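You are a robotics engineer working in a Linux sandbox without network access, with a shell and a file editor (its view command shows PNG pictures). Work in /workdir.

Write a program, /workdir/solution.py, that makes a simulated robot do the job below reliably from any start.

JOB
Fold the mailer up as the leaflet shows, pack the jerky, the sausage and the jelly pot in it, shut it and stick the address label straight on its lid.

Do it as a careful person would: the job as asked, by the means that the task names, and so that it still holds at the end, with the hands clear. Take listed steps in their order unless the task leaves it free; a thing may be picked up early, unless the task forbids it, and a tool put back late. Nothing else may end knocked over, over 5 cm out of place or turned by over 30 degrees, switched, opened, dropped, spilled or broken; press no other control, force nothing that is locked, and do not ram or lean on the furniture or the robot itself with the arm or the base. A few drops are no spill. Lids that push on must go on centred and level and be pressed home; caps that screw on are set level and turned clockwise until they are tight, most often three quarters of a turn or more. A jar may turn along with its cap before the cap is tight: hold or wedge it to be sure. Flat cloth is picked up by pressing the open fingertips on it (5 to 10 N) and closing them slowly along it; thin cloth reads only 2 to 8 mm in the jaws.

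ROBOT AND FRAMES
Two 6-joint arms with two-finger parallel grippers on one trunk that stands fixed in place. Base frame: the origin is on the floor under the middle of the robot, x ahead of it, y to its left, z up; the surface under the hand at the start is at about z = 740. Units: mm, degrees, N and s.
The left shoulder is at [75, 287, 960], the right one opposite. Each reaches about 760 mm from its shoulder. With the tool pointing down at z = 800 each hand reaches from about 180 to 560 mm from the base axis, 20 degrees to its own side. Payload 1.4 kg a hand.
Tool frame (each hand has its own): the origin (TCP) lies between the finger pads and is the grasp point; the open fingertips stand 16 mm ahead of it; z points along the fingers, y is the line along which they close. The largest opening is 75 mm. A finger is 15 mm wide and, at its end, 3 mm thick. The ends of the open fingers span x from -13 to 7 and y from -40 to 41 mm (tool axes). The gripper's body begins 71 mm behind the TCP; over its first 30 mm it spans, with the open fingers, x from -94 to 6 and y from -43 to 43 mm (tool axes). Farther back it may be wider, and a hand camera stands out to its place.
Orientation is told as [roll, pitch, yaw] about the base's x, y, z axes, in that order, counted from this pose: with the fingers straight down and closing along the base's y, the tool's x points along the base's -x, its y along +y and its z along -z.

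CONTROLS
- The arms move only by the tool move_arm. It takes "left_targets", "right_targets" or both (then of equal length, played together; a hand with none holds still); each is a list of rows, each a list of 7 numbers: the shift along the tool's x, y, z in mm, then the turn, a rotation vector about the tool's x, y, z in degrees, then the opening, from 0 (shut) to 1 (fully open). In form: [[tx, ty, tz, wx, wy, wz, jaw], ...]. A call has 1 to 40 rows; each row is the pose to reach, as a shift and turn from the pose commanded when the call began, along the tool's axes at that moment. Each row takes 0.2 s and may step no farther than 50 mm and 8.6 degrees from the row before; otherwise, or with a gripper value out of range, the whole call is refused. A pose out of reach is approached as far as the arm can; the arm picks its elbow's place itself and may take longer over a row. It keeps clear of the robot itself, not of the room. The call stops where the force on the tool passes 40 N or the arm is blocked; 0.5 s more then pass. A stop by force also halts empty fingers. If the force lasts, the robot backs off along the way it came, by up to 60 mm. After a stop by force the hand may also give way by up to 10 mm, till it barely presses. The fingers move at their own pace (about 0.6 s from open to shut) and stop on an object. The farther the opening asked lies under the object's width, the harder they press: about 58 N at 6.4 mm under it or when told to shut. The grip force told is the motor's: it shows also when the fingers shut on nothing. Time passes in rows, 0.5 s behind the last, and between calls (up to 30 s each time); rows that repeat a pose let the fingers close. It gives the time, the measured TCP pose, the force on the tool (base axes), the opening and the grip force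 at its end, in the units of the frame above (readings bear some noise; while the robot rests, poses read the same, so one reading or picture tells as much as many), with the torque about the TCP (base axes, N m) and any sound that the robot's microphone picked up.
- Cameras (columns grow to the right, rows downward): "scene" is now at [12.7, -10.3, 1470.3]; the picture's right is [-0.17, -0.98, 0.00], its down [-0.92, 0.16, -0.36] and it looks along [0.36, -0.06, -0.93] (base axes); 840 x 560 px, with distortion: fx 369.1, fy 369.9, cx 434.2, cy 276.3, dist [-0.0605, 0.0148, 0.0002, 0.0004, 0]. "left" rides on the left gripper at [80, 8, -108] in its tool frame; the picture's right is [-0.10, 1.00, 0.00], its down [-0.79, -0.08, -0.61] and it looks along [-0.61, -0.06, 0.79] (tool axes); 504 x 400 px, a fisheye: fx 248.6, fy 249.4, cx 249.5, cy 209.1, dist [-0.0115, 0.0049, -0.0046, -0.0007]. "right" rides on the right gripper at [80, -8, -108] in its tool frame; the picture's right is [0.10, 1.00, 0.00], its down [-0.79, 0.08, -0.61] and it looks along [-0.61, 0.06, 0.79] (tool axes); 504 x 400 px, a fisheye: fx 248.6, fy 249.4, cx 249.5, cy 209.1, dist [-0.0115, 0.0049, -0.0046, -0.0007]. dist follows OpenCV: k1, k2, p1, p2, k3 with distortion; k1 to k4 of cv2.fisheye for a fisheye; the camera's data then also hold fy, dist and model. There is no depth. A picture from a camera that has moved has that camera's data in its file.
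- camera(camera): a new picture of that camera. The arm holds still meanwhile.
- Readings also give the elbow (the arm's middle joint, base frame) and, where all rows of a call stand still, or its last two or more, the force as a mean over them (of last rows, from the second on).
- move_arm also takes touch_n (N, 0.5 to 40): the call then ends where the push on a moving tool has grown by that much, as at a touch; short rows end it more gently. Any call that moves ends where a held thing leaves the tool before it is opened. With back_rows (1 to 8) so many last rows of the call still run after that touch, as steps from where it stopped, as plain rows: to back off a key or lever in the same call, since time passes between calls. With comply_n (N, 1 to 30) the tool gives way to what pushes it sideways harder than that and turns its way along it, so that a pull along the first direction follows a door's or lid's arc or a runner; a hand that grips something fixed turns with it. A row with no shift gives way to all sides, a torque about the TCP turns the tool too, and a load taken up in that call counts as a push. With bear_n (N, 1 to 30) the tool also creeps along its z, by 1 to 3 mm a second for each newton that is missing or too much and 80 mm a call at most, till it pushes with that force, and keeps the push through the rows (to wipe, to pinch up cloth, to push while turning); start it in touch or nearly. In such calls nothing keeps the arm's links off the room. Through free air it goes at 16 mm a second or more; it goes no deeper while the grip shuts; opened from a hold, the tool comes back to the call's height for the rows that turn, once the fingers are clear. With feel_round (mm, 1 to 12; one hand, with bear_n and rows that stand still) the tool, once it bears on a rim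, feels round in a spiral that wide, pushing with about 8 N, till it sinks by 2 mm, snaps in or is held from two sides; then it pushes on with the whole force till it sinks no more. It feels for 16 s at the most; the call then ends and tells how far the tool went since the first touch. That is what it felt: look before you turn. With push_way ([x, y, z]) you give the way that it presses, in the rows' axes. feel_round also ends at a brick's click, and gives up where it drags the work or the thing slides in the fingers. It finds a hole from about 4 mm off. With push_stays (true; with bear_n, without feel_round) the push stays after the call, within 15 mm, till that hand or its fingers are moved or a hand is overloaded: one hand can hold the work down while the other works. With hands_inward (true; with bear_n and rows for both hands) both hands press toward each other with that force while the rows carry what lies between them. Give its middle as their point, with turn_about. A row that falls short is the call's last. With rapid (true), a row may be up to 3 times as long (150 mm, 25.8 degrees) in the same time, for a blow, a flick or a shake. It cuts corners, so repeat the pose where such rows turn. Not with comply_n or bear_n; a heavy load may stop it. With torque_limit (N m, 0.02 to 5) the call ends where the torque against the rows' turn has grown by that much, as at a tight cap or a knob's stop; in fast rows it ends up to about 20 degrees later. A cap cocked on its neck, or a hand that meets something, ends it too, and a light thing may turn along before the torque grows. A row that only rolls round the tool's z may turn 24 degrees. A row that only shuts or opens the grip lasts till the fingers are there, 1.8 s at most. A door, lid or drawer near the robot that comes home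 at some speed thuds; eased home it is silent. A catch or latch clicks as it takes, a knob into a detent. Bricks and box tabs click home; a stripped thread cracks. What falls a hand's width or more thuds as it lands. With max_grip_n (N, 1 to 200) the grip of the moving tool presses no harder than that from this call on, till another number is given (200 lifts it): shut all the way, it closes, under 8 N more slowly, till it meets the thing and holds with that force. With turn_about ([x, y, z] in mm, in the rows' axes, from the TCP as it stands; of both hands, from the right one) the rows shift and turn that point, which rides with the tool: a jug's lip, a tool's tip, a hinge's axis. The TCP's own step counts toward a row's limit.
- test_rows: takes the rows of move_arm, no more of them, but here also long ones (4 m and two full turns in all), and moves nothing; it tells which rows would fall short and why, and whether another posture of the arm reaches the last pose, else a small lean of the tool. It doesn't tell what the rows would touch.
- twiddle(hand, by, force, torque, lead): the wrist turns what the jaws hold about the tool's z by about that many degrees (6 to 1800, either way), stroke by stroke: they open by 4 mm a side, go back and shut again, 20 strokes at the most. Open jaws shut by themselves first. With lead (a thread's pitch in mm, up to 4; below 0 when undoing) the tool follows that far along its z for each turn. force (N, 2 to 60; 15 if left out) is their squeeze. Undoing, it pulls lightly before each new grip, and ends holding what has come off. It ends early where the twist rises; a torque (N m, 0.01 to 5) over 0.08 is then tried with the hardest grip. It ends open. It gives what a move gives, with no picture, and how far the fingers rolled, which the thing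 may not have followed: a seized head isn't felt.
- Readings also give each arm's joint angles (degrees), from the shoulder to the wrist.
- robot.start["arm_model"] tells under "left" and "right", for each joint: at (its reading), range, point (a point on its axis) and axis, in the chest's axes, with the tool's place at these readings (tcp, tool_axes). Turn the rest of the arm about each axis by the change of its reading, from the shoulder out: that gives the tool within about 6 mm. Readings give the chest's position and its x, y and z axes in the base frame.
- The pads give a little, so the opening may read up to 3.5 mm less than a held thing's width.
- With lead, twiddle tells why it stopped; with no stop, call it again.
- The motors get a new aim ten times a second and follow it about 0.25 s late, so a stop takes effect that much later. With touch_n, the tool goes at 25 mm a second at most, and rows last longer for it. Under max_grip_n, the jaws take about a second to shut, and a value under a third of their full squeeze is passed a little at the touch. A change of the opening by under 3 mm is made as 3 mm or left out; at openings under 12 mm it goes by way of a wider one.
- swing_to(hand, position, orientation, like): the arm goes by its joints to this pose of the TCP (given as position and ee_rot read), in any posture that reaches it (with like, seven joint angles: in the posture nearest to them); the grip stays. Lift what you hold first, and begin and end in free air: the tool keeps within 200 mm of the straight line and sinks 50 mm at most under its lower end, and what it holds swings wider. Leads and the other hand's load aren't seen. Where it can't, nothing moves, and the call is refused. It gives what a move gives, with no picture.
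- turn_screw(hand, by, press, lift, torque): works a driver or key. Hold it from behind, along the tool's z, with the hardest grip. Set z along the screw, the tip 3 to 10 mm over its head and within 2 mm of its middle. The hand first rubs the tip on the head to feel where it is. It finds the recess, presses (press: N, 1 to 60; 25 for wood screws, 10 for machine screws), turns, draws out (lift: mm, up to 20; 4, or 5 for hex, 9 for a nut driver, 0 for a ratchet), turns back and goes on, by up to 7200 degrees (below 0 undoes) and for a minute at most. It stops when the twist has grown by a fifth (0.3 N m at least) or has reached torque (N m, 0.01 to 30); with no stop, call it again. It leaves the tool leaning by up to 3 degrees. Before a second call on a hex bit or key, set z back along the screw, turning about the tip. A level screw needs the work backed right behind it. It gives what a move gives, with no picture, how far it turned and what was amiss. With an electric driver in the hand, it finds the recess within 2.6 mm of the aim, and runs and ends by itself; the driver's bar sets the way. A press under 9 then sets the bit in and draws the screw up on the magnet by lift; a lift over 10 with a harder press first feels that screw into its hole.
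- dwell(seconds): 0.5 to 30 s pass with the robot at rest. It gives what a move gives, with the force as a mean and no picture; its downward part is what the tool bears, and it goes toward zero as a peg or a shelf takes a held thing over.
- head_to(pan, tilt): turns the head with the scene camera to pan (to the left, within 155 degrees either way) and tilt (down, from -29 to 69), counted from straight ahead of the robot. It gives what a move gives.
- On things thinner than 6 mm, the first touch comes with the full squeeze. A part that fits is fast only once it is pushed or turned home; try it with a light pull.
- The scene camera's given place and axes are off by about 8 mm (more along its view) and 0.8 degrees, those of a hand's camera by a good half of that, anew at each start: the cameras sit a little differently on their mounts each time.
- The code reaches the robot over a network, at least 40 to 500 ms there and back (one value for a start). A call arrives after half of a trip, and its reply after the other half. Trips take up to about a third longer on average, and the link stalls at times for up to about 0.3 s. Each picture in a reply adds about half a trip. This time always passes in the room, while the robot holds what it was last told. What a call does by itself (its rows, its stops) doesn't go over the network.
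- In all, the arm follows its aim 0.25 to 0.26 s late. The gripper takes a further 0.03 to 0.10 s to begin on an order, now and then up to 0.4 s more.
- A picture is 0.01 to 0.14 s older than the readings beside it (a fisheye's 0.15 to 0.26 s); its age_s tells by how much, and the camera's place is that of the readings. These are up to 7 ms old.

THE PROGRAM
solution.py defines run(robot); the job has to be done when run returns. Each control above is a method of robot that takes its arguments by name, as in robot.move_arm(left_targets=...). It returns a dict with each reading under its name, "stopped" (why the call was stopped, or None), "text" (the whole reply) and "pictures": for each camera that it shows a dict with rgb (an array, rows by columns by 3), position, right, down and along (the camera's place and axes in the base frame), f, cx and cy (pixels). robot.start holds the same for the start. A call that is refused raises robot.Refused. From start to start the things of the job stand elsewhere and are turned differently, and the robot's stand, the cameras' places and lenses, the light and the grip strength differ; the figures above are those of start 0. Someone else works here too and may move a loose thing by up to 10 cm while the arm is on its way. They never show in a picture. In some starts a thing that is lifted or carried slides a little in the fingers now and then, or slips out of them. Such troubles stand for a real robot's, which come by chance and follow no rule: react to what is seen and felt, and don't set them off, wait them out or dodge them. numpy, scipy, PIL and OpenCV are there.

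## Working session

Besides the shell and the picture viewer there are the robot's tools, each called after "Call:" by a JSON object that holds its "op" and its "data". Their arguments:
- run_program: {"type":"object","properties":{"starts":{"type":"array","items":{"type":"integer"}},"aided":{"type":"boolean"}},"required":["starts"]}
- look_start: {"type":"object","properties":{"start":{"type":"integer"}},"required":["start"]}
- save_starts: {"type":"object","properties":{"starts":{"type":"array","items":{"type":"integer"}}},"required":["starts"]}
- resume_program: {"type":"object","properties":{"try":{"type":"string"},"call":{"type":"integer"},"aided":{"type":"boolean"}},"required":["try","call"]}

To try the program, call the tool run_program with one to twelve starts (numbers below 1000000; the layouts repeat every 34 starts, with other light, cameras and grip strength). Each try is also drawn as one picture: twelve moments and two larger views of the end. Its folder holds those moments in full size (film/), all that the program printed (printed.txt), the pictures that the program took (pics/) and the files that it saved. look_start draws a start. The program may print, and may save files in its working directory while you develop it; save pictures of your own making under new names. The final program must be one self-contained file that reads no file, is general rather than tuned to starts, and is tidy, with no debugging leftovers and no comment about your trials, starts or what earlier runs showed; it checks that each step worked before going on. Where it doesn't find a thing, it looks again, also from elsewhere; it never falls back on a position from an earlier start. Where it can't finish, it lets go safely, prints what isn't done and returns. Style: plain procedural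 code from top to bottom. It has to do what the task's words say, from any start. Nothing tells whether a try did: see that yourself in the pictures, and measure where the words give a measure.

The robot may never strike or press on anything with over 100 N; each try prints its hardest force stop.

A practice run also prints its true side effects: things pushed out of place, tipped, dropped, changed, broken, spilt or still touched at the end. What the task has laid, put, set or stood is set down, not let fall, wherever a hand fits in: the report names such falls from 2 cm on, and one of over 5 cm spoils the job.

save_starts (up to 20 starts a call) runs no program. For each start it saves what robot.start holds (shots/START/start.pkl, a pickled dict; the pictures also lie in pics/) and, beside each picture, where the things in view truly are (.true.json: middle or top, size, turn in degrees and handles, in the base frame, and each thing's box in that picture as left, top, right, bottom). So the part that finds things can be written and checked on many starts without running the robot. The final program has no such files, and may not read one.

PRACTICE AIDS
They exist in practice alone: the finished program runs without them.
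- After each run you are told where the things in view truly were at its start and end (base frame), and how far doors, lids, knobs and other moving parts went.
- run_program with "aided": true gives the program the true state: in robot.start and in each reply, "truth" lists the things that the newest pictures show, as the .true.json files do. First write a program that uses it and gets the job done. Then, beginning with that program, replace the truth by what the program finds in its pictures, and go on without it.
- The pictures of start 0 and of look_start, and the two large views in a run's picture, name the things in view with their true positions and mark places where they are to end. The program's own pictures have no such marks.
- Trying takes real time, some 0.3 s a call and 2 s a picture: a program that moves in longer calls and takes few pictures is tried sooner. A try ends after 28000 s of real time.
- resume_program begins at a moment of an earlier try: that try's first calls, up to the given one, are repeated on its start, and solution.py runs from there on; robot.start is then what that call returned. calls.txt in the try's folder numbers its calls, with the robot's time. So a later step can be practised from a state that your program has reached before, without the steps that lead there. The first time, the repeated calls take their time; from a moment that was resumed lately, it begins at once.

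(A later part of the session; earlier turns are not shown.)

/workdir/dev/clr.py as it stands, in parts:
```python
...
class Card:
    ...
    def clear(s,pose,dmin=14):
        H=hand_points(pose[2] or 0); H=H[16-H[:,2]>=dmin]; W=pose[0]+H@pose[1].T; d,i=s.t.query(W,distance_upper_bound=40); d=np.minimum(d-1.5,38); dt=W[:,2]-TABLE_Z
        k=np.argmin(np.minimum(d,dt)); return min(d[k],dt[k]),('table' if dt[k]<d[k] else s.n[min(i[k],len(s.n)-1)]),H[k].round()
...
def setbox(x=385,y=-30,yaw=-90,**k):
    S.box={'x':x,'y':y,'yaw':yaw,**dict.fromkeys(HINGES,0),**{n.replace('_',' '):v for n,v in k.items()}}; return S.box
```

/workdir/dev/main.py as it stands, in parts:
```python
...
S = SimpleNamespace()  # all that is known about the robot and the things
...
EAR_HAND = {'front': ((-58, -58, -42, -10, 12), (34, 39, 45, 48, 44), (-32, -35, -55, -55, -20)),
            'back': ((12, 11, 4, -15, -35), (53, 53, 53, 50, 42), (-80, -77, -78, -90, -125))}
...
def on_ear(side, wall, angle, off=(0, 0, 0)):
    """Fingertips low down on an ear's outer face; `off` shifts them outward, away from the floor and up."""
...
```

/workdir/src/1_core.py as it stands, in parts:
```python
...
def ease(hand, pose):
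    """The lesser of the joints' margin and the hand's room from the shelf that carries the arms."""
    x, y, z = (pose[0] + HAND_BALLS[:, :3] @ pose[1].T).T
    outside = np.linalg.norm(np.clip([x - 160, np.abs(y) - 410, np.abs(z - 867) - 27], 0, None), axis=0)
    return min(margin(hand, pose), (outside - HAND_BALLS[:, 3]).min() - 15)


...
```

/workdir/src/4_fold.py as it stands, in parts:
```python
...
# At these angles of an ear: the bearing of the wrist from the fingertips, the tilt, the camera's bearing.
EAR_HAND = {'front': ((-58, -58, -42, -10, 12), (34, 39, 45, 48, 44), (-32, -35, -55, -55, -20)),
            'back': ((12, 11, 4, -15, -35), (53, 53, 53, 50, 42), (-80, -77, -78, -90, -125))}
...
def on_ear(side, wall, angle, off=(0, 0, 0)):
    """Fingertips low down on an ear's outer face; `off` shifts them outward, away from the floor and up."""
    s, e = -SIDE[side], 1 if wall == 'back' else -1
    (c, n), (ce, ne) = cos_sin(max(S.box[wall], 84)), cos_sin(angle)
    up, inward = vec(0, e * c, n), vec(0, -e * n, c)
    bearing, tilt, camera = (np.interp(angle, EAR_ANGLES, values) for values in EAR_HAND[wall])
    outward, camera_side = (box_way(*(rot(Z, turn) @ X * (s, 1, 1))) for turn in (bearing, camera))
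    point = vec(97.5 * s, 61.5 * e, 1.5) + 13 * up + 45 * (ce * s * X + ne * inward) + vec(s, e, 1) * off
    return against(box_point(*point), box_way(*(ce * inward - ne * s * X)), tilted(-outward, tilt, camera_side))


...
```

```bash
cd /workdir; cat dev/act.py; cat dev/t18.py; cat dev/clr.py
```

```text
from lib import *
OTHER={'left':'right','right':'left'}; SIDE={'left':1,'right':-1}
def mv(h,w,**k): return move(**{h:w},**k)
def tilted(d,t,x): return frame(-Z*cs(t)[0]+d*cs(t)[1],x)
def mtipw(h,at=(0,0,16)): p,R=meas(h); return p+R@A(*at)
def go(h,w,high=0,step=45):
    """through joint space, the tip kept at or above `high`"""
    q0=ik(h,S[h][0],S[h][1]); q1=ik(h,w[0],w[1]); rows=[]
    if q1 is None: raise RuntimeError('unreachable')
    z0=(S[h][0]+16*S[h][1][:,2])[2]; z1=(w[0]+16*w[1][:,2])[2]; high=max(high,min(z0,z1))
    n=max(2,int(np.abs(q1-q0).max()/6)+1)
    for f in np.linspace(0,1,n+1):
        p,R=fk(h,q0+(q1-q0)*f); rows.append((p+Z*max(0,high-(p+16*R[:,2])[2]),R))
    if high<=z0+.1: rows=rows[1:]
    return mv(h,rows+[w],step=step)
def park(h): go(h,(A(300,400*SIDE[h],1000),R0))
def press(h,p,R,F=20,bias=A(0,0,0)):
    go(h,tip(p+A(0,0,110),R,0)); mv(h,[tip(p+A(0,0,25),R,0)],step=25)
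    mv(h,[tip(p+A(0,0,4),R,0),lean(h,tip(p+A(0,0,4),R,0),[0,0,-4])],step=8)
    q=mtipw(h); q[:2]=p[:2]
    for F in(F,F-4,F-7):
        r=mv(h,lean(h,tip(q,R,0),-F*Z+bias),step=6); print('press',F,felt(h),force(h))
        if not r['stopped']: break
    S['hold',h]=(q,R)
def release(h,up=110):
    q,R=S['hold',h]; mv(h,[tip(q+3*Z,R),tip(q+up*Z,R)],step=20)
def hook_edge(h,e,d,r,prime,peak,apeak,N=2.8,N2=4.5,t0=-8,tries=4,name=None,back=0):
    s=np.cross(Z,d); sx=s if s[0]<0 else -s
    sg=np.sign(frame(-Z,sx)[:,1]@d); at=A(0,3*sg,16)
    T=lambda u,z,t=t0:tip(e+d*u+Z*z,tilted(d,t,sx),0,y=3*sg)
    L=lambda u,z,fu,fz,t=t0:lean(h,T(u,z,t),d*fu+Z*fz)
    def mt(): p=mtipw(h,at)-e; return A(p@d,p[2])
    def engage(u):
        """creep to the edge just above the table, then settle on the table against it"""
        z=z0+1.5; mv(h,[T(u-4,z+3),T(u,z)],step=6); log=[]
        for k in range(14):
            m=mt(); log.append(m); z+=np.clip(z0+1-m[1],-1,1)
            if u-m[0]>12: break
            u+=3.5*(abs(z0+1-m[1])<.7 or u-m[0]>6)
            mv(h,L(m[0],z,(u-m[0])*.17,0))
        u=mt()[0]; mv(h,[L(u,z0,1.5,-2.5),L(u,z0,1.5,-2.5),L(u,z0,N,-1)],step=4)
        print('engage',*log[-4:],len(log),'->',mt(),{t['name'][7:]:t['now'] for t in S['r'].get('truth',[]) if 0.2<t.get('now',0)<15})
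        return mt()[0]
    go(h,T(-18,90))
    mv(h,[T(-18,15)],step=25); mv(h,[T(-16,3),L(-16,0,0,-3)],step=8); z0=mt()[1]; mv(h,T(-16,z0+5))
    u0=engage(-12)
    mv(h,[L(u0,z0+prime-1,N,2.2),L(u0,z0+prime,N,2.2)],step=3); state(f'primed {mt()}')
    mv(h,[L(u0-12,z0+prime+2,0,0)],step=10)
    def P(a,t,n):
        c,s=cs(a); ft=peak*min(a/apeak,1)+1
        return L(u0+r-r*c,z0+r*s,n*c+ft*s,ft*c-n*s,t)
    for k in range(tries):
        u0=engage(u0-10)
        mv(h,[P(1,0,N),P(2,10,N),P(3,20,N),P(4,30,N),P(6,40,N2),P(8,45,N2)],step=5); state(f'8 {mt()}')
        mv(h,[P(12,45,N2),P(16,45,N2),P(20,45,N2)],step=8); u,z=mt()-A(u0+r,z0); f=felt(h,at); state(f'20 r={np.hypot(u,z):.0f} a={np.degrees(np.arctan2(z,-u)):.0f} f={A(f@d,f[2])}'); cam(h)
        if (ang(name) or 0)>6: break
        mv(h,[T(u0+r*.06,z0+r*.4+8,45),T(u0-20,z0+r*.3+8,20),T(u0-16,z0+8)],step=15)
    else: raise RuntimeError('hook')
    return lambda a,rr,t=45,b=0:tip(e+d*(u0+r-rr*cs(a)[0]-2*cs(a)[1])+Z*(z0+1.5+rr*cs(a)[1]-2*cs(a)[0]),rot(np.cross(Z,sx),b)@tilted(d,t,sx),0,y=3*sg)
def fold_wall(side):
    """side=+1 back, -1 front"""
    d=Mv(0,-side,0); h='left' if d[1]<0 else 'right'; o=OTHER[h]
    x=25*np.sign(Mv(1,0,0)[0]) if side<0 else 0
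    s=np.cross(Z,d); sx=s if s[0]<0 else -s
    press(o,M(x,-24 if side>0 else 25,0),tilted(-d,10 if side>0 else 30,sx),bias=-2.5*d)
    F=lambda a,rr,f,n=0,t=45:lean(h,Q(a,rr,t),f*(d*cs(a)[1]+Z*cs(a)[0])+n*(d*cs(a)[0]-Z*cs(a)[1]))
    if side>0:
        Q=hook_edge(h,M(x,313,0),d,251,35,1.3,20,N2=2.8,name='back wall')
        mv(h,[F(22,240,1.5,1,60),F(24,212,1.5,1,70),F(28,172,2,1,70)],step=15); state(f'28 {mtip(h)}')
        mv(h,[F(40,160,2,0,68),F(55,150,2,0,66),F(70,140,2,0,65)],step=15); state(f'70 {mtip(h)}')
        mv(h,[F(68,100,2,0,65),F(66,54,3,1,65),F(85,54,5,0,60)],step=12); state(f'85 {mtip(h)}')
    else:
        Q=hook_edge(h,M(x,-130,0),d,68,4,4.5,10,name='front wall')
        mv(h,[F(30,66,4,3),F(45,58,4,1),F(60,54,4.5),F(75,54,4.5),F(85,54,4.5)],step=8); state('85')
    f=5+1*(side>0); t=45+7*(side>0)
    mv(h,[F(100,55,f,0,t),F(115,55,f+side,0,t),F(130,55,f+2+side,0,t)],step=10); state(f'130 {mtip(h)}')
    mv(h,F(150,55,f+13+side,0,t),step=8); state(f'top {mtip(h)} {felt(h)}')
    dwell(30)
    state('held')
    mv(h,[F(130,55,4,0,t),F(105,55,2,0,t),Q(75,55,t),Q(25,55,55)]+[Q(20,130,65)]*(side>0),step=15); state('rest')
    if side>0: mv(h,[Q(22,260,62),Q(25,290,52)],step=25)
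    else: mv(h,Q(50,160),step=25)
    release(o); cam('scene'); state('released')
def turn_box(h,c,yaw=-90):
    """pinch the front wall and carry the box toward c"""
    x=35*np.sign(Mv(1,0,0)[1]*SIDE[h]-.5*Mv(1,0,0)[0])
    a=(yaw-np.degrees(np.arctan2(*Mv(1,0,0)[1::-1]))+180)%360-180
    def pose(f,sg,z=38,y=-63):
        Rm=rot(Z,a*f)@S['MR']; o=S['Mo']*(1-f)+A(*c,740)*f
        return tip(o+Rm@A(x,y,z),frame(-Z,Rm@X*sg))[:2]
    fs=np.linspace(0,1,13)
    def reach(sg): return next((i for i,f in enumerate(fs) if min(margin(h,*pose(f,sg)),margin(h,*pose(f,sg,110)))<5),len(fs))
    sg=max((1,-1),key=reach); n=reach(sg); print('turn',a,n)
    go(h,(*pose(0,sg,110,-70),.8)); mv(h,[pose(0,sg,50,-70),pose(0,sg)],step=20); mv(h,(None,None,0),max_grip_n=30); rep('pinched',[h]); state()
    mv(h,[pose(f,sg) for f in fs[1:n]],step=15); state('turned')
    mv(h,(None,None,.6),max_grip_n=200); mv(h,pose(fs[n-1],sg,110),step=25)
def hold_floor(s):
    o='left' if s>0 else 'right'
    press(o,M(-45*s,-15,0),rot(Mv(1,0,0),15)@tilted(Mv(s,0,0),8,Mv(0,-1,0)),bias=Mv(1*s,0,0))
def fold_ears(s):
    h='right' if s>0 else 'left'
    for e,W in((1,70),(-1,83)):
        def Rof(a):
            if e>0: return rot(Z,-s*np.interp(a,[45,130],[0,35]))@tilted(Mv(-s,0,0),45,Mv(0,-1,0))
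            return rot(Mv(1,0,0),np.interp(a,[20,60],[15,0]))@tilted(Mv(-s,0,0),30,Mv(-s,-.3,0))
        u=A(0,e*cs(W)[0],cs(W)[1]); n=A(0,-e*cs(W)[1],cs(W)[0])
        def E(a,f=0,off=(0,0,0),r=35):
            c,sn=cs(a); P=A(97.5*s,61.5*e,1.5)+u*14+r*(c*s*X+sn*n)+A(*off)*[s,e,1]
            return lean(h,tip(M(*P),Rof(a),0,x=7),f*Mv(*(c*n-sn*s*X)))
        if e>0: go(h,E(0,0,(50,25,100))); mv(h,[E(0,0,(50,25,3)),E(0,0,(0,22,0))],step=20)
        else: go(h,E(0,0,(0,22,100))); mv(h,E(0,0,(0,22,0)),step=20)
        state('ear0')
        mv(h,[E(0,2),E(20,3)],step=10); state(f'ear20 {mtip(h)}')
        mv(h,[E(45,2.5),E(70,2)],step=10); state(f'ear70 {mtip(h)}')
        mv(h,[E(a,2) for a in(95,120,135,150+4*e)],step=10); state(f'ear150 {mtip(h)}'); dwell(8)
        mv(h,[E(130,1),E(100),E(70),E(50,r=50)],step=15); mv(h,E(50,0,(30,0,90),50),step=25); state('ear rest')
def touch_back(s):
    h='right' if s>0 else 'left'; R=rot(Z,-12*s)@tilted(Mv(-s,0,0),55,Mv(0,-1,0))
    T=lambda x,y,z,f=0:lean(h,tip(M(x*s,y,z),R,0,x=7),Mv(0,-f,0))
    go(h,T(190,110,110)); mv(h,[T(175,128,45),T(95,135,42)],step=20); state('behind')
    mv(h,[T(95,122,85,.5),T(95,95,110,1),T(95,62,120,1.5),T(95,40,114,2)],step=10); state(f'pushed {mtip(h)}'); cam('scene'); dwell(3)
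    mv(h,[T(95,62,120),T(95,90,115),T(190,90,130)],step=15); state('left')
def touch_front(s):
    h='right' if s>0 else 'left'; R=rot(Mv(1,0,0),10)@tilted(Mv(-s,0,0),20,Mv(-s,-.7,0))
    T=lambda y,z,f=0:lean(h,tip(M(80*s,y,z),R,0),Mv(0,f,0))
    go(h,T(-105,110)); mv(h,[T(-105,45),T(-80,45),T(-64,45,1.5)],step=15); state('touched'); mv(h,[T(-95,50),T(-95,110)],step=20); state('left')
def raise_side(s):
    h='right' if s>0 else 'left'; d=Mv(-s,0,0); sx=Mv(0,-1,0); y=-8
    Q=hook_edge(h,M(246*s,y,0),d,145,20,1.8,20,N2=2.8,name=h+' outer wall')
    F=lambda a,rr,f,n=0,t=45:lean(h,Q(a,rr,t,np.interp(a,[20,75],[0,25])),f*(d*cs(a)[1]+Z*cs(a)[0])+n*(d*cs(a)[0]-Z*cs(a)[1]))
    mv(h,[F(30,138,1.5,1,50),F(45,125,1.5,0,50),F(60,118,1.5)],step=12); state(f'60 {mtip(h)}')
    mv(h,[F(75,118,2),F(88,118,2)],step=12); state(f'90 {mtip(h)}'); cam('scene')
    S['u']=inM(Q(90,122)[0]+Q(90,122)[1]@A(0,0,16))[0]*s-105.8; print('shift',S['u'])
def roll_side(s,first=0):
    h='right' if s>0 else 'left'; d=Mv(-s,0,0); sx=Mv(0,-1,0); u=S.get('u',-2)
    def G(b,t,f,w,r=50):
        """inner fingertip on the inner wall at angle b, jaws w apart"""
        c,n=cs(b); R=rot(Mv(1,0,0),np.interp(b,[150,225],[25,45]))@tilted(d,t,sx); sg=np.sign(R[:,1]@d); at=A(0,sg*w/2,16)
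        y=np.interp(b,[150,225],[-8,30])
        P=A(np.interp(b,[90,180,270],[100.9,98.5,94])+r*c+np.interp(b,[90,180,270],[4,2,1.5])*n,y,np.interp(b,[180,270],[74,70])+r*n-2*c)
        return lean(h,tip(M(s*(u+P[0]),y,P[2]),R,w/75,y=at[1]),f*(d*n+Z*c),at)
    if first<1:
        mv(h,[G(90,45,2.5,w) for w in(0,15,30,45,60,75)],step=10); state(f'open {mtip(h)}')
        mv(h,[G(105,42,4,75),G(120,36,4,75),G(135,28,4,75)],step=10); state(f'135 {mtip(h)}')
    mv(h,[G(150,18,4,75),G(165,8,4,75),G(185,0,4,72)],step=10); state(f'185 {mtip(h)}'); cam('scene')
    mv(h,[G(200,0,3,62),G(212,0,3,52),G(225,0,2,44)],step=6); state(f'225 {mtip(h)}'); cam('scene')
    mv(h,[G(240,0,1,34),G(250,0,1,28)],step=6); state(f'250 {mtip(h)}'); rep('',[h])
    R=rot(Mv(1,0,0),45)@tilted(d,0,sx)
    T=lambda z,f,j,g=0:lean(h,lean(h,tip(M(s*(u+97.5+max(j-10,0)/2*(g>0)),35,z),R,j/75),-f*Z,A(8,0,-65)),-g*d)
    def st(tag): print(tag,[ang(h+' '+n) for n in('outer wall','wall top','inner wall')],ang('back wall'),ang('front wall'),S['r'][h+'_finger_gap'],S['r'][h+'_gripper_force'],mtip(h),felt(h,(8,0,-65)))
    mv(h,T(18,5,28),step=5); st('palm')
    mv(h,(None,None,0)); st('squeezed'); cam(h)
    mv(h,T(18,15,0,5),step=6); st('pushed')
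    mv(h,T(18,15,20,5)); st('eased')
    mv(h,T(18,20,20,4),step=8); st('home')
    mv(h,T(25,0,35),step=8); mv(h,(S[h][0]+Z*90,),step=20); state('up'); cam('scene')
def pick(name,z,grip=8,h='left'):
    t=S['truth'][name]; c=A(*t['centre'][:2],740); a=rot(Z,t['yaw'])@X
    cands=[frame(-Z,a*sg) for sg in(1,-1)] if name!='jelly pot' else [frame(-Z,unit(A(60,300,740)-c))]
    R=best(h,cands,[c+Z*z,c+Z*120])
    go(h,tip(c+Z*120,R,1)); cam(h); mv(h,[tip(c+Z*40,R),tip(c+Z*z,R)],step=20)
    mv(h,(None,None,0),max_grip_n=grip); rep('grip '+name,[h]); cam(h)
    mv(h,tip(c+Z*130,R),step=20); rep('lifted',[h])
def place(x,y,z,w,h='left'):
    R=frame(-Z,Mv(-1,0,0))
    go(h,tip(M(-190,-60,140),R),high=880); mv(h,[tip(M(x,-50,135),R),tip(M(x,y-10,120),R)]); state('over'); cam(h); mv(h,[tip(M(x,y,z+25),R),tip(M(x,y,z),R)],step=10); rep('down',[h]); state()
    mv(h,(None,None,(w+9)/75)); rep('open',[h]); return R
def pack():
    h='left'
    pick('sausage',9); R=place(0,8,14,38); mv(h,tip(M(0,8,55),R),step=15)
    mv(h,[tip(M(0,-15,55),R),tip(M(0,-25,55),R,0),(None,None,0),tip(M(0,-28,22),R,0)],step=15)
    mv(h,[lean(h,tip(M(0,y,20),R,0),Mv(0,f,0)) for y,f in((-10,1),(19,1.5),(19,2.5))],step=6); print(mtip(h))
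    mv(h,[tip(M(0,5,25),R),tip(M(0,0,80),R)],step=15); out(R); cam('scene'); print(inM(S['truth']['sausage']['centre']))
    pick('jerky',8); R=place(0,-11,14,52); mv(h,tip(M(0,-5,80),R),step=15); out(R); cam('scene'); print(S['truth']['jerky'])
    pick('jelly pot',14); R=place(0,-10,39,46); mv(h,tip(M(0,-5,80),R),step=15); out(R); park(h); cam('scene')
    for n in('sausage','jerky','jelly pot'): print(n,inM(S['truth'][n]['centre']),S['truth'][n]['tilt'])
def out(R,h='left'): mv(h,[tip(M(0,-15,120),R),tip(M(0,-50,135),R),tip(M(-190,-60,140),R)])
HS=(('left',-1),('right',1)); HINGE=A(0,61.5,70.7)
def lidf(al): c,s=cs(al); return A(0,-c,s),A(0,-s,-c)
def both(f,args,**k): return move(**{h:[f(h,s,*a) for a in args] for h,s in HS},**k)
def lst(tag): state(tag); print('    ',[ang(n) for n in('lid','left lid wing','right lid wing','tuck flap')],*[f"{mtip(h)} {Mv(1,0,0)@felt(h):.1f} {Mv(0,1,0)@felt(h):.1f} {felt(h)[2]:.1f}" for h,s in HS])
def crease_wings():
    def W(h,s,al,at,ph,gap,back=0,t=45):
        u,n=lidf(al); e=s*X*cs(ph)[0]+n*cs(ph)[1]; P=HINGE+s*90*X+72*u+36*e
        u,n=lidf(at); e=s*X*cs(ph)[0]+n*cs(ph)[1]; z=-u*cs(t)[0]-e*cs(t)[1]
        return tip(M(*(P-back*z)),frame(Mv(*z),Mv(*e)),gap/75)
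    for h,s in HS: go(h,W(h,s,112,97,0,75,55))
    both(W,[(112,97,0,75)],step=15); cam('scene'); cam('left'); cam('right'); lst('straddle')
    both(W,[(108,100,0,40),(102,102,0,8)],step=10); move(left=(None,None,0),right=(None,None,0),max_grip_n=30); lst('closed')
    both(W,[(102,102,ph,0) for ph in(30,60,88)],step=10,turn=6); lst(88)
    for k in(1,-1):
        both(lambda h,s:W(h,s,102,102,92+26*k*s,0),[()],step=10,turn=6); lst(k); dwell(2)
    both(W,[(102,102,64,0)],step=15); move(left=(None,None,.5),right=(None,None,.5),max_grip_n=200)
    both(W,[(102,102,64,40,55)],step=15)
    for h,s in HS: mv(h,(M(230*s,0,210),))
    cam('scene'); lst('released')
def flap_pose(s,al,ph,ps,gap,back=0,F=0,t=30,P=30):
    u,n=lidf(al); f,m=lidf(al-ph); g,k=lidf(ps); z=-g*cs(t)[0]-s*X*cs(t)[1]
    w=tip(M(*(HINGE+s*15*X+119*u+P*f-back*z+(F>0)*(gap/2-2)*k)),frame(Mv(*z),Mv(s,0,0)),gap/75)
    return lean('left' if s<0 else 'right',w,Mv(*(F*m)))
def crease_flap(h='left'):
    s=-SIDE[h]; W=lambda *a:flap_pose(s,*a)
    go(h,W(105,0,50,75,50)); mv(h,[W(116,0,70,75,50),W(116,0,70,75)],step=15); cam(h); cam('scene'); lst('straddle')
    mv(h,[W(113,10,75,40),W(110,25,80,8)],step=10); mv(h,(None,None,0),max_grip_n=30); lst('closed')
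    for al,ph,ps in((110,50,50),(113,80,25),(122,110,6)): mv(h,W(al,ph,ps,0),step=10,turn=6); lst(ph)
    cam('scene'); dwell(5)
    mv(h,W(116,65,50,0),step=15); mv(h,(None,None,.55),max_grip_n=200); mv(h,[W(116,65,50,40,60),(M(230*s,-40,230),)],step=15); cam('scene'); lst('released')
def enter_wings():
    def W(h,s,al,ph,w,gap,F=0,off=0,drag=0,up=0):
        u,n=lidf(al); c,sn=cs(ph); e=s*X*c+n*sn; m=n*c-s*X*sn
        R=rot(Mv(1,0,0),np.interp(al,[30,100],[38,5]))@rot(Z,16*s)@tilted(Mv(-s,0,0),32,Mv(-s,0,0))
        y=np.sign(R[:,1]@Mv(*n))*(gap/2+1.5)
        return lean(h,tip(M(*(HINGE+s*(90+off)*X+np.interp(al,[40,80],[80,68])*u+w*e-2*m+up*Z)),R,gap/75,x=6,y=y),Mv(*(F*m+drag*n)))
    for h,s in HS: go(h,W(h,s,112,62,46,70,0,70)); print(margin(h,*S[h][:2]))
    both(W,[(112,62,46,70,0,10),(110,75,46,68,1)],step=10); lst('70')
    both(W,[(106,90,45,58,1.5),(104,104,43,50,2)],step=10); lst('103')
    both(W,[(90,104,42,48,2,0,.4),(75,103,40,46,2,0,.7)],step=10); lst('a75')
    both(W,[(60,103,38,44,2,0,1),(48,102,36,42,1.8,0,1)],step=10); lst('a48')
    both(W,[(32,96,34,42,1.5,0,1.2)],step=10); lst('a32'); cam('scene'); dwell(4)
    both(W,[(40,88,34,50),(42,88,34,60,0,25),(42,88,34,60,0,70,0,30)],step=10); cam('scene'); lst('released')
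def tuck(h='left'):
    s=-SIDE[h]
    def V(al,ph,t,gap=None,F=0,ref=0,up=0,P=38,Q=38):
        """ref 0: front fingertip on the flap; ref 1: back fingertip on the lid"""
        u,n=lidf(al); f,m=lidf(al-ph); a=HINGE+119*u+P*f-2*m; b=HINGE+(119-Q)*u-2*n
        if gap is None: gap=np.linalg.norm(b-a); t=np.degrees(np.arctan2(*(b-a)[[2,1]])); print('gap',gap,t)
        k=A(0,*cs(t)); c=b-k*gap/2 if ref else a+k*gap/2
        return lean(h,tip(M(*(c+up*Z+10*s*X)),frame(Mv(-s*.45,k[2],-k[1]),Mv(s,0,0)),gap/75,x=6),-F*Z)
    go(h,V(69,62,10,75,0,0,25),high=950)
    mv(h,[V(69,62,10,75),V(66,85,8,75,1.5),V(63,105,8,65,2.5)],step=10); lst('folded')
    mv(h,[V(60,112,0,None,3),V(45,112,0,None,3.5)],step=10); lst('45'); cam('scene')
    mv(h,[V(32,114,0,None,3.5)],step=10); lst('32')
    mv(h,[V(20,110,0,None,3.5)],step=10); lst('20'); cam('scene')
    mv(h,[V(18,100,25,50,3.5,1),V(16,100,12,72,3.5,1)],step=10); lst('opened')
    mv(h,[V(0,90,12,72,4,1),V(0,90,12,72,10,1)],step=8); lst('shut'); dwell(10)
    mv(h,[V(0,90,12,72,0,1,10),V(0,90,12,72,0,1,100)],step=20); cam('scene'); lst('released'); dwell(20); lst('later')
def lab(tag):
    T={t['name']:t for t in S['r'].get('truth') or []}; r=S['r']
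    print(f"[{r['time']:.0f}]",tag,[T['address label'][k] for k in('centre','size','yaw','tilt','foot_top_z')] if 'address label' in T else None,T.get('label feeder',{}).get('centre'),mtipw('right'),felt('right'),r['right_finger_gap'])
def take_label(tl=45,h='right'):
    l=S['truth']['address label']; d=rot(Z,l['yaw']-90)@X; e=A(*l['centre'])+d*42; t=np.cross(Z,d)
    R=best(h,[tilted(-d,tl,t),tilted(-d,tl,-t)],[e]); sg=np.sign(R[2,1])
    L=lambda u,z,g:tip(e-d*u+Z*z,R,g/75,y=-sg*g/2)
    go(h,L(-40,40,45)); mv(h,[L(-15,-12,45),L(13,-20,45)],step=10); lab('under'); cam(h)
    mv(h,[L(13,-10,45),L(11,-2,45),L(13,6,45)],step=4); lab('lifted'); cam(h)
    mv(h,[L(13,6,g) for g in(35,25,15,5,0,0,0)]); lab('pinched'); cam(h)
    mv(h,[L(18,20,0),L(26,40,0)],step=5); lab('peel'); cam(h)
    mv(h,[L(30,65,0),L(30,95,0)],step=5); lab('off'); cam(h); cam('scene')
def stick_label(h='right',o='left'):
    Rt=lambda t:tilted(Mv(0,1,0),t,Mv(1,0,0)); far=A(25,42,69); L=68; sg=np.sign(Rt(45)[2,1])
    def T(y,z,t,g=0): return tip(M(25,y,69+z),Rt(t),g/75,y=-sg*g/2)
    t=50; c,s=cs(t)
    go(h,T(42-L*s,L*c+40,t),high=900); mv(h,T(42-L*s,L*c+12,t),step=10); cam(h); lab('over')
    mv(h,T(42-L*s,L*c,t),step=4); cam(h); lab('touch')
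    mv(h,[T(42-L*.88,30,55),T(42-L*.95,16,58),T(42-L*.98,7,60)],step=4); cam(h); lab('laid')
    Rp=tilted(unit(Mv(1,-.3,0)),35,Mv(-1,0,0)); P=lambda x,y,z,f=0:lean(o,tip(M(x,y,69+z),Rp,0),-f*Z)
    go(o,P(20,15,60)); mv(o,[P(25,15,8),P(25,15,0,6)],step=10); cam(h); lab('held')
    mv(h,[T(42-L*.98,7,60,g) for g in(8,16)]); cam(h); lab('opened')
    mv(h,[T(42-L-8,7,60,16),T(42-L-22,7,60,16)],step=3); cam(h); lab('pulled')
    mv(h,[T(42-L-50,15,60,16),T(42-L-50,80,45,16)],step=15); cam(h); lab('away')
    mv(o,[P(25,15,5),P(25,15,60)],step=15); park(h); park(o); cam('scene'); lab('end')
from clr import *
for wall,other in(('front',-13),('back',90)):
    for a,off in[(-45,(0,0,100)),(-45,(0,0,50)),(-45,(55,8,4)),(-45,(55,8,50)),(-45,(55,8,100))]+[(a,(0,0,0)) for a in(-55,-35,-13,0,20,45,70,90,110,130,152)]+[(55,(45,0,10)),(55,(55,0,100))]:
        if wall=='back' and off[0]==0 and off[2]: continue
        k={'right_front_ear':other,'right_back_ear':other,'right_'+wall+'_ear':max(a,-20) if a!=55 else 88}
        setbox(front=87,back=80,lid=-32,**k); es=[]
        for h,y in(('right',180),('left',-30),('left',45),('right',-30)): S.box['y']=y; es.append(ease(h,on_ear(h,wall,a,off)))
        P=on_ear('right',wall,a,off); E=Card(S.box,[n for n in PANELS if n!='right '+wall+' ear']); O=Card(S.box,['right '+wall+' ear'])
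        print(f"{wall} {a:4d} {off} ease {min(es):.0f} ear@0 {E.clear(P,0)[0]:.1f} @20 {E.clear(P,20)[0]:.1f} other",'%.1f %s %s'%O.clear(P,20))
import sys; sys.path.insert(0,'/workdir/dev')
from main import *
import main
from scipy.spatial import cKDTree
np.set_printoptions(precision=1,suppress=True,linewidth=200)
S.errors={'scene':np.zeros(6),'left':np.zeros(15),'right':np.zeros(15)}
def fill(outline,c=3):
    o=np.array(outline,np.float32); g=np.mgrid[o[:,0].min():o[:,0].max()+.1:c,o[:,1].min():o[:,1].max()+.1:c].reshape(2,-1).T
    g=g[[cv2.pointPolygonTest(o,tuple(map(float,p)),False)>=0 for p in g]]
    return np.vstack([np.c_[g,np.full(len(g),1.5)],closed_line([(x,y,1.5) for x,y in outline],c)])
FACE={n:fill(p[3]) for n,p in PANELS.items()}
def frames(box):
    F={'floor':(rot(Z,box['yaw']),vec(box['x'],box['y'],TABLE_Z))}
    for name in HINGES:
        parent,hinge,(dx,dy),_=PANELS[name]; (R,p),fold,hinge=F[parent],rot((dy,-dx,0),box[name]),vec(*hinge,1.5)
        F[name]=R@fold,p+R@(hinge-fold@hinge)
    return F
class Card:
    def __init__(s,box,skip=()):
        F=frames(box); N=[n for n in F if n not in skip]; s.P=np.vstack([FACE[n]@F[n][0].T+F[n][1] for n in N]); s.n=np.concatenate([[n]*len(FACE[n]) for n in N]); s.t=cKDTree(s.P)
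    def clear(s,pose,dmin=14):
        H=hand_points(pose[2] or 0); H=H[16-H[:,2]>=dmin]; W=pose[0]+H@pose[1].T; d,i=s.t.query(W,distance_upper_bound=40); d=np.minimum(d-1.5,38); dt=W[:,2]-TABLE_Z
        k=np.argmin(np.minimum(d,dt)); return min(d[k],dt[k]),('table' if dt[k]<d[k] else s.n[min(i[k],len(s.n)-1)]),H[k].round()
_c={}
def hand_points(gap):
    gap=round(gap/4)*4
    if gap in _c: return _c[gap]
    P=[]
    for d in np.r_[0:40:4,40:88:6]:
        x0=np.interp(d,[0,20,40,60,76,87],[-6,-21,-38,-55,-94,-94]); x1=7+3*min(d/60,1); t=np.interp(d,[0,30,87],[3,8,30])
        for s in(1,-1):
            for x in np.linspace(x0,x1,int((x1-x0)/5)+2): P.append((x,s*(gap/2+t*np.interp(x,[x0,x0*.5,7],[.6,1,1])),16-d)); P.append((x,s*gap/2,16-d))
    for z in(-71,-85,-101):
        for x in np.arange(-94,7,10):
            for y in np.arange(-60,61,10):
                if z==-71 or abs(y)==60 or x in(-94,6): P.append((x,y,z))
    for z in range(-105,-230,-12):
        for a in range(0,360,24): P.append((-44+33*cos_sin(a)[0],33*cos_sin(a)[1],z))
    for x in range(10,75,8): P.append((x,0,-105))
    for a in(-1,0,1):
        for b in(-1,0,1):
            for c in(-1,0,1): P.append((90+17*a,18*b,-118+17*c))
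    _c[gap]=np.array(P,float); return _c[gap]
def setbox(x=385,y=-30,yaw=-90,**k):
    S.box={'x':x,'y':y,'yaw':yaw,**dict.fromkeys(HINGES,0),**{n.replace('_',' '):v for n,v in k.items()}}; return S.box
```

```bash
cd /workdir; python dev/build.py; cd dev; python t18.py; cat log.sh; cat ../solution.py; cat build.py
```

```text
front  -45 (0, 0, 100) ease 1 ear@0 38.0 @20 38.0 other 38.0 right inner [-21.   4.  -4.]
front  -45 (0, 0, 50) ease -8 ear@0 17.9 @20 28.9 other 38.0 right inner [-21.   4.  -4.]
front  -45 (55, 8, 4) ease -12 ear@0 12.4 @20 26.0 other 27.5 table [ 8.  6. -4.]
front  -45 (55, 8, 50) ease -16 ear@0 31.9 @20 38.0 other 38.0 right inner [-21.   4.  -4.]
front  -45 (55, 8, 100) ease -5 ear@0 38.0 @20 38.0 other 38.0 right inner [-21.   4.  -4.]
front  -55 (0, 0, 0) ease -7 ear@0 8.1 @20 23.3 other 23.3 table [ 8.  6. -4.]
front  -35 (0, 0, 0) ease 2 ear@0 8.7 @20 15.0 other 23.8 table [ 8.  6. -4.]
front  -13 (0, 0, 0) ease 10 ear@0 1.2 @20 4.1 other 23.5 table [ 8.  6. -4.]
front    0 (0, 0, 0) ease 10 ear@0 1.2 @20 4.3 other 23.4 table [ 8.  6. -4.]
front   20 (0, 0, 0) ease 13 ear@0 1.0 @20 1.3 other 22.1 right outer [ 8.  0. -4.]
front   45 (0, 0, 0) ease 20 ear@0 0.8 @20 3.4 other 20.3 right outer [ 8. -6. -4.]
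front   70 (0, 0, 0) ease 34 ear@0 0.9 @20 7.0 other 20.0 right outer [ 8. -6. -4.]
front   90 (0, 0, 0) ease 42 ear@0 1.2 @20 11.1 other 20.0 right outer [ 8. -6. -4.]
front  110 (0, 0, 0) ease 43 ear@0 0.6 @20 11.0 other 10.4 right wing [-94. -50. -71.]
front  130 (0, 0, 0) ease 43 ear@0 0.2 @20 9.5 other 3.8 right wing [-94. -60. -71.]
front  152 (0, 0, 0) ease 44 ear@0 0.1 @20 6.5 other 14.3 front [ 10.  19. -42.]
front   55 (45, 0, 10) ease 26 ear@0 20.8 @20 33.0 other 30.0 right inner [ 8. -6. -4.]
front   55 (55, 0, 100) ease 33 ear@0 38.0 @20 38.0 other 38.0 right inner [-21.   4.  -4.]
back  -45 (55, 8, 4) ease -8 ear@0 12.1 @20 17.4 other 17.4 table [-94. -60. -71.]
back  -45 (55, 8, 50) ease -13 ear@0 30.2 @20 38.0 other 38.0 right inner [-21.   4.  -4.]
back  -45 (55, 8, 100) ease -19 ear@0 38.0 @20 38.0 other 36.9 right wing [-16.   5.  -4.]
back  -55 (0, 0, 0) ease 14 ear@0 7.7 @20 10.3 other 2.0 right wing [  6.  60. -71.]
back  -35 (0, 0, 0) ease 15 ear@0 1.4 @20 1.4 other 9.0 right wing [-14.  60. -71.]
back  -13 (0, 0, 0) ease 20 ear@0 -1.1 @20 -1.1 other 15.1 right wing [-34.  60. -71.]
back    0 (0, 0, 0) ease 22 ear@0 -0.9 @20 0.0 other 15.6 right wing [-44.  60. -71.]
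back   20 (0, 0, 0) ease 32 ear@0 -0.1 @20 2.7 other 14.2 right wing [-64.  60. -71.]
back   45 (0, 0, 0) ease 35 ear@0 -0.5 @20 7.8 other 6.2 right wing [-94.  60. -71.]
back   70 (0, 0, 0) ease 37 ear@0 0.5 @20 10.6 other 11.5 right wing [-94.  50. -71.]
back   90 (0, 0, 0) ease 41 ear@0 0.6 @20 12.5 other 16.2 right front ear [ 8.  6. -4.]
back  110 (0, 0, 0) ease 47 ear@0 0.6 @20 13.7 other 7.4 right front ear [  9.  10. -20.]
back  130 (0, 0, 0) ease 46 ear@0 1.9 @20 12.2 other 4.4 right front ear [ 10.   0. -36.]
back  152 (0, 0, 0) ease 38 ear@0 2.2 @20 8.2 other 2.0 right front ear [ 10. -19. -42.]
back   55 (45, 0, 10) ease 36 ear@0 25.0 @20 33.3 other 31.5 right inner [ 8. -6. -4.]
back   55 (55, 0, 100) ease 26 ear@0 38.0 @20 38.0 other 38.0 right inner [-21.   4.  -4.]
#!/bin/bash
d=$(ls -d /workdir/runs/${1}* | sort | tail -1); echo $d; cat $d/log.txt
import sys; sys.path.insert(0,'/workdir/dev')
from harness import *
def run(robot): drive(robot,stop=10,cheat=1)
import glob
open('/workdir/dev/main.py','w').write(''.join(open(f).read() for f in sorted(glob.glob('/workdir/src/*.py'))).rstrip()+'\n')
```

```bash
cd /workdir/dev; cat > t19.py <<'E'
from clr import *
import itertools
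def ev(wall,a,offs,ear,lid=-32):
    es=[];cl=[]
    k={'right_front_ear':90 if wall=='back' else ear,'right_back_ear':ear}
    for off in offs:
        setbox(front=87,back=78,lid=lid,**k); e=[]
        for h,y in(('right',180),('left',-30),('left',45),('right',-30)): S.box['y']=y; e.append(ease(h,on_ear(h,wall,a,off)))
        es.append(e); P=on_ear('right',wall,a,off)
        key=(wall,ear,lid)
        if key not in C: C[key]=Card(S.box)
        cl.append(C[key].clear(P,0)[0])
    return np.array(es),np.array(cl)
C={}
print(ev('back',-45,[(55,8,4),(55,8,50),(55,8,100)],-20))
print(ev('front',-45,[(0,0,0),(0,0,50),(0,0,100)],-20))
base={k:[list(x) for x in v] for k,v in main.EAR_HAND.items()}
res=[]
for b,t,c in itertools.product((-58,-45,-30),(15,22,28,34),(-32,-15,0,15)):
    for i,v in enumerate((b,t,c)): base['front'][i][0]=v
    main.EAR_HAND['front']=base['front']
    e,cl=ev('front',-45,[(0,0,0),(0,0,25),(0,0,50),(0,0,100)],-20); res.append((min(e.min(),1.5*cl.min()),b,t,c,e.min(),cl.min()))
for r in sorted(res)[::-1][:6]: print(np.round(r,1))
res=[]
for b,t,c in itertools.product((12,0,-15),(38,45,53),(-80,-60,-40)):
    for i,v in enumerate((b,t,c)): base['back'][i][0]=v
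    main.EAR_HAND['back']=base['back']
    for ox,oy in((55,8),(40,0),(55,0),(40,-15),(55,-15)):
        e,cl=ev('back',-45,[(0,0,0),(ox/2,oy/2,2),(ox,oy,4),(ox,oy,50),(ox,oy,100)],-20); res.append((min(e.min(),1.5*cl.min()),b,t,c,ox,oy,e.min(),cl.min()))
for r in sorted(res)[::-1][:8]: print(np.round(r,1))
E
python t19.py
```

```text
(array([[ 25.6,  14.3,  -7.9,  -2.9],
       [ 25.6,   9.2, -13. ,  -7.3],
       [ 20.4,   0.9, -18.5, -16.8]]), array([12.1, 30.2, 25.2]))
(array([[-2.9, -2.9, -2.9, -2.9],
       [-8.4, -8.4, -8.4, -8.4],
       [ 0.9,  0.9,  0.9,  0.9]]), array([ 8.4, 17.9, 38. ]))
[ 16.9 -58.   15.   15.   23.4  11.2]
[ 16.4 -45.   15.   15.   25.3  10.9]
[ 16.4 -58.   15.    0.   27.6  10.9]
[ 16.  -58.   15.  -15.   29.6  10.7]
[ 16.  -45.   15.    0.   27.7  10.7]
[ 15.9 -45.   15.  -15.   29.8  10.6]
[  0.6   0.   53.  -80.   55.    8.   14.    0.4]
[  0.6   0.   53.  -80.   55.    0.   16.    0.4]
[  0.6   0.   53.  -80.   40.    0.   19.4   0.4]
[  0.1  12.   45.  -80.   40.    0.    0.4   0.1]
[ -0.1   0.   53.  -40.   55.    8.   16.   -0.1]
[ -0.1   0.   53.  -40.   55.    0.   17.8  -0.1]
[ -0.1   0.   53.  -40.   40.    0.   21.1  -0.1]
[ -0.1   0.   53.  -60.   55.    8.   14.6  -0.1]
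```

```bash
cd /workdir; python - <<'E'
s=open('src/4_fold.py').read()
s=s.replace("""EAR_HAND = {'front': ((-58, -58, -42, -10, 12), (34, 39, 45, 48, 44), (-32, -35, -55, -55, -20)),""","""EAR_HAND = {'front': ((-58, -58, -42, -10, 12), (20, 39, 45, 48, 44), (-15, -35, -55, -55, -20)),""")
s=s.replace("for turn in (bearing, camera))","for turn in (bearing - off[0] / 4, camera))")
open('src/4_fold.py','w').write(s)
E
python dev/build.py; cd dev; python t18.py
```

```text
front  -45 (0, 0, 100) ease 35 ear@0 38.0 @20 38.0 other 38.0 right inner [-21.   4.  -4.]
front  -45 (0, 0, 50) ease 28 ear@0 18.1 @20 27.0 other 36.3 front [-21.  -4.  -4.]
front  -45 (55, 8, 4) ease 15 ear@0 14.4 @20 21.0 other 32.1 table [ 8.  6. -4.]
front  -45 (55, 8, 50) ease 18 ear@0 30.5 @20 38.0 other 38.0 right inner [-21.   4.  -4.]
front  -45 (55, 8, 100) ease 28 ear@0 38.0 @20 38.0 other 38.0 right inner [-21.   4.  -4.]
front  -55 (0, 0, 0) ease 24 ear@0 9.9 @20 23.5 other 27.6 table [ 8.  6. -4.]
front  -35 (0, 0, 0) ease 24 ear@0 10.4 @20 10.5 other 23.6 front [-43. -11. -36.]
front  -13 (0, 0, 0) ease 15 ear@0 1.0 @20 3.4 other 24.7 front [-43.  -9. -30.]
front    0 (0, 0, 0) ease 10 ear@0 1.2 @20 4.3 other 23.4 table [ 8.  6. -4.]
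front   20 (0, 0, 0) ease 13 ear@0 1.0 @20 1.3 other 22.1 right outer [ 8.  0. -4.]
front   45 (0, 0, 0) ease 20 ear@0 0.8 @20 3.4 other 20.3 right outer [ 8. -6. -4.]
front   70 (0, 0, 0) ease 34 ear@0 0.9 @20 7.0 other 20.0 right outer [ 8. -6. -4.]
front   90 (0, 0, 0) ease 42 ear@0 1.2 @20 11.1 other 20.0 right outer [ 8. -6. -4.]
front  110 (0, 0, 0) ease 43 ear@0 0.6 @20 11.0 other 10.4 right wing [-94. -50. -71.]
front  130 (0, 0, 0) ease 43 ear@0 0.2 @20 9.5 other 3.8 right wing [-94. -60. -71.]
front  152 (0, 0, 0) ease 44 ear@0 0.1 @20 6.5 other 14.3 front [ 10.  19. -42.]
front   55 (45, 0, 10) ease 19 ear@0 20.9 @20 30.5 other 30.5 table [ 107.  -18. -101.]
front   55 (55, 0, 100) ease 25 ear@0 38.0 @20 38.0 other 38.0 right inner [-21.   4.  -4.]
back  -45 (55, 8, 4) ease 31 ear@0 11.5 @20 18.8 other 18.8 table [  6. -60. -71.]
back  -45 (55, 8, 50) ease 25 ear@0 29.2 @20 38.0 other 38.0 right inner [-21.   4.  -4.]
back  -45 (55, 8, 100) ease 18 ear@0 38.0 @20 38.0 other 38.0 right inner [-21.   4.  -4.]
back  -55 (0, 0, 0) ease 14 ear@0 7.7 @20 10.3 other 2.0 right wing [  6.  60. -71.]
back  -35 (0, 0, 0) ease 15 ear@0 1.4 @20 1.4 other 9.0 right wing [-14.  60. -71.]
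back  -13 (0, 0, 0) ease 20 ear@0 -1.1 @20 -1.1 other 15.1 right wing [-34.  60. -71.]
back    0 (0, 0, 0) ease 22 ear@0 -0.9 @20 0.0 other 15.6 right wing [-44.  60. -71.]
back   20 (0, 0, 0) ease 32 ear@0 -0.1 @20 2.7 other 14.2 right wing [-64.  60. -71.]
back   45 (0, 0, 0) ease 35 ear@0 -0.5 @20 7.8 other 6.2 right wing [-94.  60. -71.]
back   70 (0, 0, 0) ease 37 ear@0 0.5 @20 10.6 other 11.5 right wing [-94.  50. -71.]
back   90 (0, 0, 0) ease 41 ear@0 0.6 @20 12.5 other 16.2 right front ear [ 8.  6. -4.]
back  110 (0, 0, 0) ease 47 ear@0 0.6 @20 13.7 other 7.4 right front ear [  9.  10. -20.]
back  130 (0, 0, 0) ease 46 ear@0 1.9 @20 12.2 other 4.4 right front ear [ 10.   0. -36.]
back  152 (0, 0, 0) ease 38 ear@0 2.2 @20 8.2 other 2.0 right front ear [ 10. -19. -42.]
back   55 (45, 0, 10) ease 36 ear@0 24.3 @20 33.7 other 30.8 right inner [ 8. -6. -4.]
back   55 (55, 0, 100) ease 36 ear@0 38.0 @20 38.0 other 38.0 right inner [-21.   4.  -4.]
```

Call:
{"op": "resume_program", "data": {"try": "079_start4", "call": 132, "aided": true}}

```text
start 4: the program ran to its end; ended at 889 s after 364 calls; force stops 1, the hardest at 41 N; side effects: none; picture: runs/080_start4/film.png
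truly, at the start (base frame, mm): mailer middle [367.0, 103.0, 741.0], turned -165.0 degrees; jerky middle [301.0, 339.0, 750.0], turned 35.0 degrees; mailer inside top [368.0, 99.0, 743.0], turned -165.0 degrees; sausage middle [457.0, 437.0, 758.0], turned 39.0 degrees; jelly pot middle [333.0, 439.0, 759.0], turned 72.0 degrees; address label middle [386.0, -324.0, 815.0], turned -109.0 degrees; label feeder middle [425.0, -337.0, 777.0], turned -109.0 degrees; mailer front wall middle [343.0, 195.0, 741.0], turned to 0.0 degrees (shut 90.0, open 0.0); mailer left front ear middle [465.0, 226.0, 741.0], turned to -0.0 degrees (shut 90.0, open 0.0); mailer right front ear middle [223.0, 163.0, 741.0], turned to -0.0 degrees (shut 90.0, open 0.0); mailer tuck flap middle [438.0, -169.0, 741.0], turned to -0.0 degrees (shut 90.0, open 0.0); mailer right lid wing middle [304.0, -111.0, 741.0], turned to 0.0 degrees (shut 90.0, open 0.0); mailer left outer wall middle [499.0, 137.0, 741.0], turned to 0.0 degrees (shut 90.0, open 0.0); mailer right outer wall middle [236.0, 69.0, 741.0], turned to -0.0 degrees (shut 90.0, open 0.0); mailer left wall top middle [535.0, 146.0, 741.0], turned to 0.0 degrees (shut 90.0, open 0.0); mailer right wall top middle [200.0, 59.0, 741.0], turned to -0.0 degrees (shut 90.0, open 0.0)
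truly, at the end (base frame, mm): mailer middle [405.0, -13.0, 741.0], turned -96.0 degrees; jerky middle [237.0, 466.0, 750.0], turned 80.0 degrees; mailer inside top [409.0, -14.0, 743.0], turned -96.0 degrees; sausage middle [453.0, 517.0, 758.0], turned -7.0 degrees; jelly pot middle [312.0, 568.0, 759.0], turned 72.0 degrees; address label middle [386.0, -324.0, 815.0], turned -109.0 degrees; label feeder middle [425.0, -337.0, 777.0], turned -109.0 degrees; mailer right inner wall middle [391.0, -137.0, 816.0], turned to 69.7 degrees (shut 90.0, open 0.0); mailer left inner wall middle [420.0, 118.0, 821.0], turned to 64.3 degrees (shut 90.0, open 0.0); mailer right outer wall middle [390.0, -138.0, 766.0], turned to 44.3 degrees (shut 90.0, open 0.0); mailer right front ear middle [357.0, -108.0, 777.0], turned to 86.8 degrees (shut 90.0, open 0.0); mailer right back ear middle [445.0, -117.0, 784.0], turned to 87.4 degrees (shut 90.0, open 0.0); mailer right lid wing middle [536.0, -144.0, 833.0], turned to 0.1 degrees (shut 90.0, open 0.0); mailer left outer wall middle [419.0, 112.0, 765.0], turned to 42.9 degrees (shut 90.0, open 0.0); mailer left front ear middle [379.0, 88.0, 777.0], turned to 88.5 degrees (shut 90.0, open 0.0); mailer left back ear middle [468.0, 82.0, 783.0], turned to 79.8 degrees (shut 90.0, open 0.0)
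truly, parts that move: mailer front wall turns from 90 (shut) to 0 (open) degrees: 0 at the start, 0 to 142.7 on the way, 84.8 at the end; mailer left front ear turns from 90 (shut) to 0 (open) degrees: -0 at the start, -17.4 to 149.1 on the way, 88.5 at the end; mailer right front ear turns from 90 (shut) to 0 (open) degrees: -0 at the start, -17.4 to 146.4 on the way, 86.8 at the end; mailer tuck flap turns from 90 (shut) to 0 (open) degrees: -0 at the start, -1.2 to 3.6 on the way, -1.1 at the end; mailer right lid wing turns from 90 (shut) to 0 (open) degrees: 0 at the start, 0 to 0.1 on the way, 0.1 at the end; mailer left outer wall turns from 90 (shut) to 0 (open) degrees: 0 at the start, 0 to 91.2 on the way, 42.9 at the end; mailer right outer wall turns from 90 (shut) to 0 (open) degrees: -0 at the start, -0 to 90.7 on the way, 44.3 at the end; mailer left wall top turns from 90 (shut) to 0 (open) degrees: 0 at the start, 0 to 39.6 on the way, 22 at the end
checkpoint 0.3 3 132
3@132 4@191 5@249 6@271 7@319 8@386 9@445 10@496 real 929s
```

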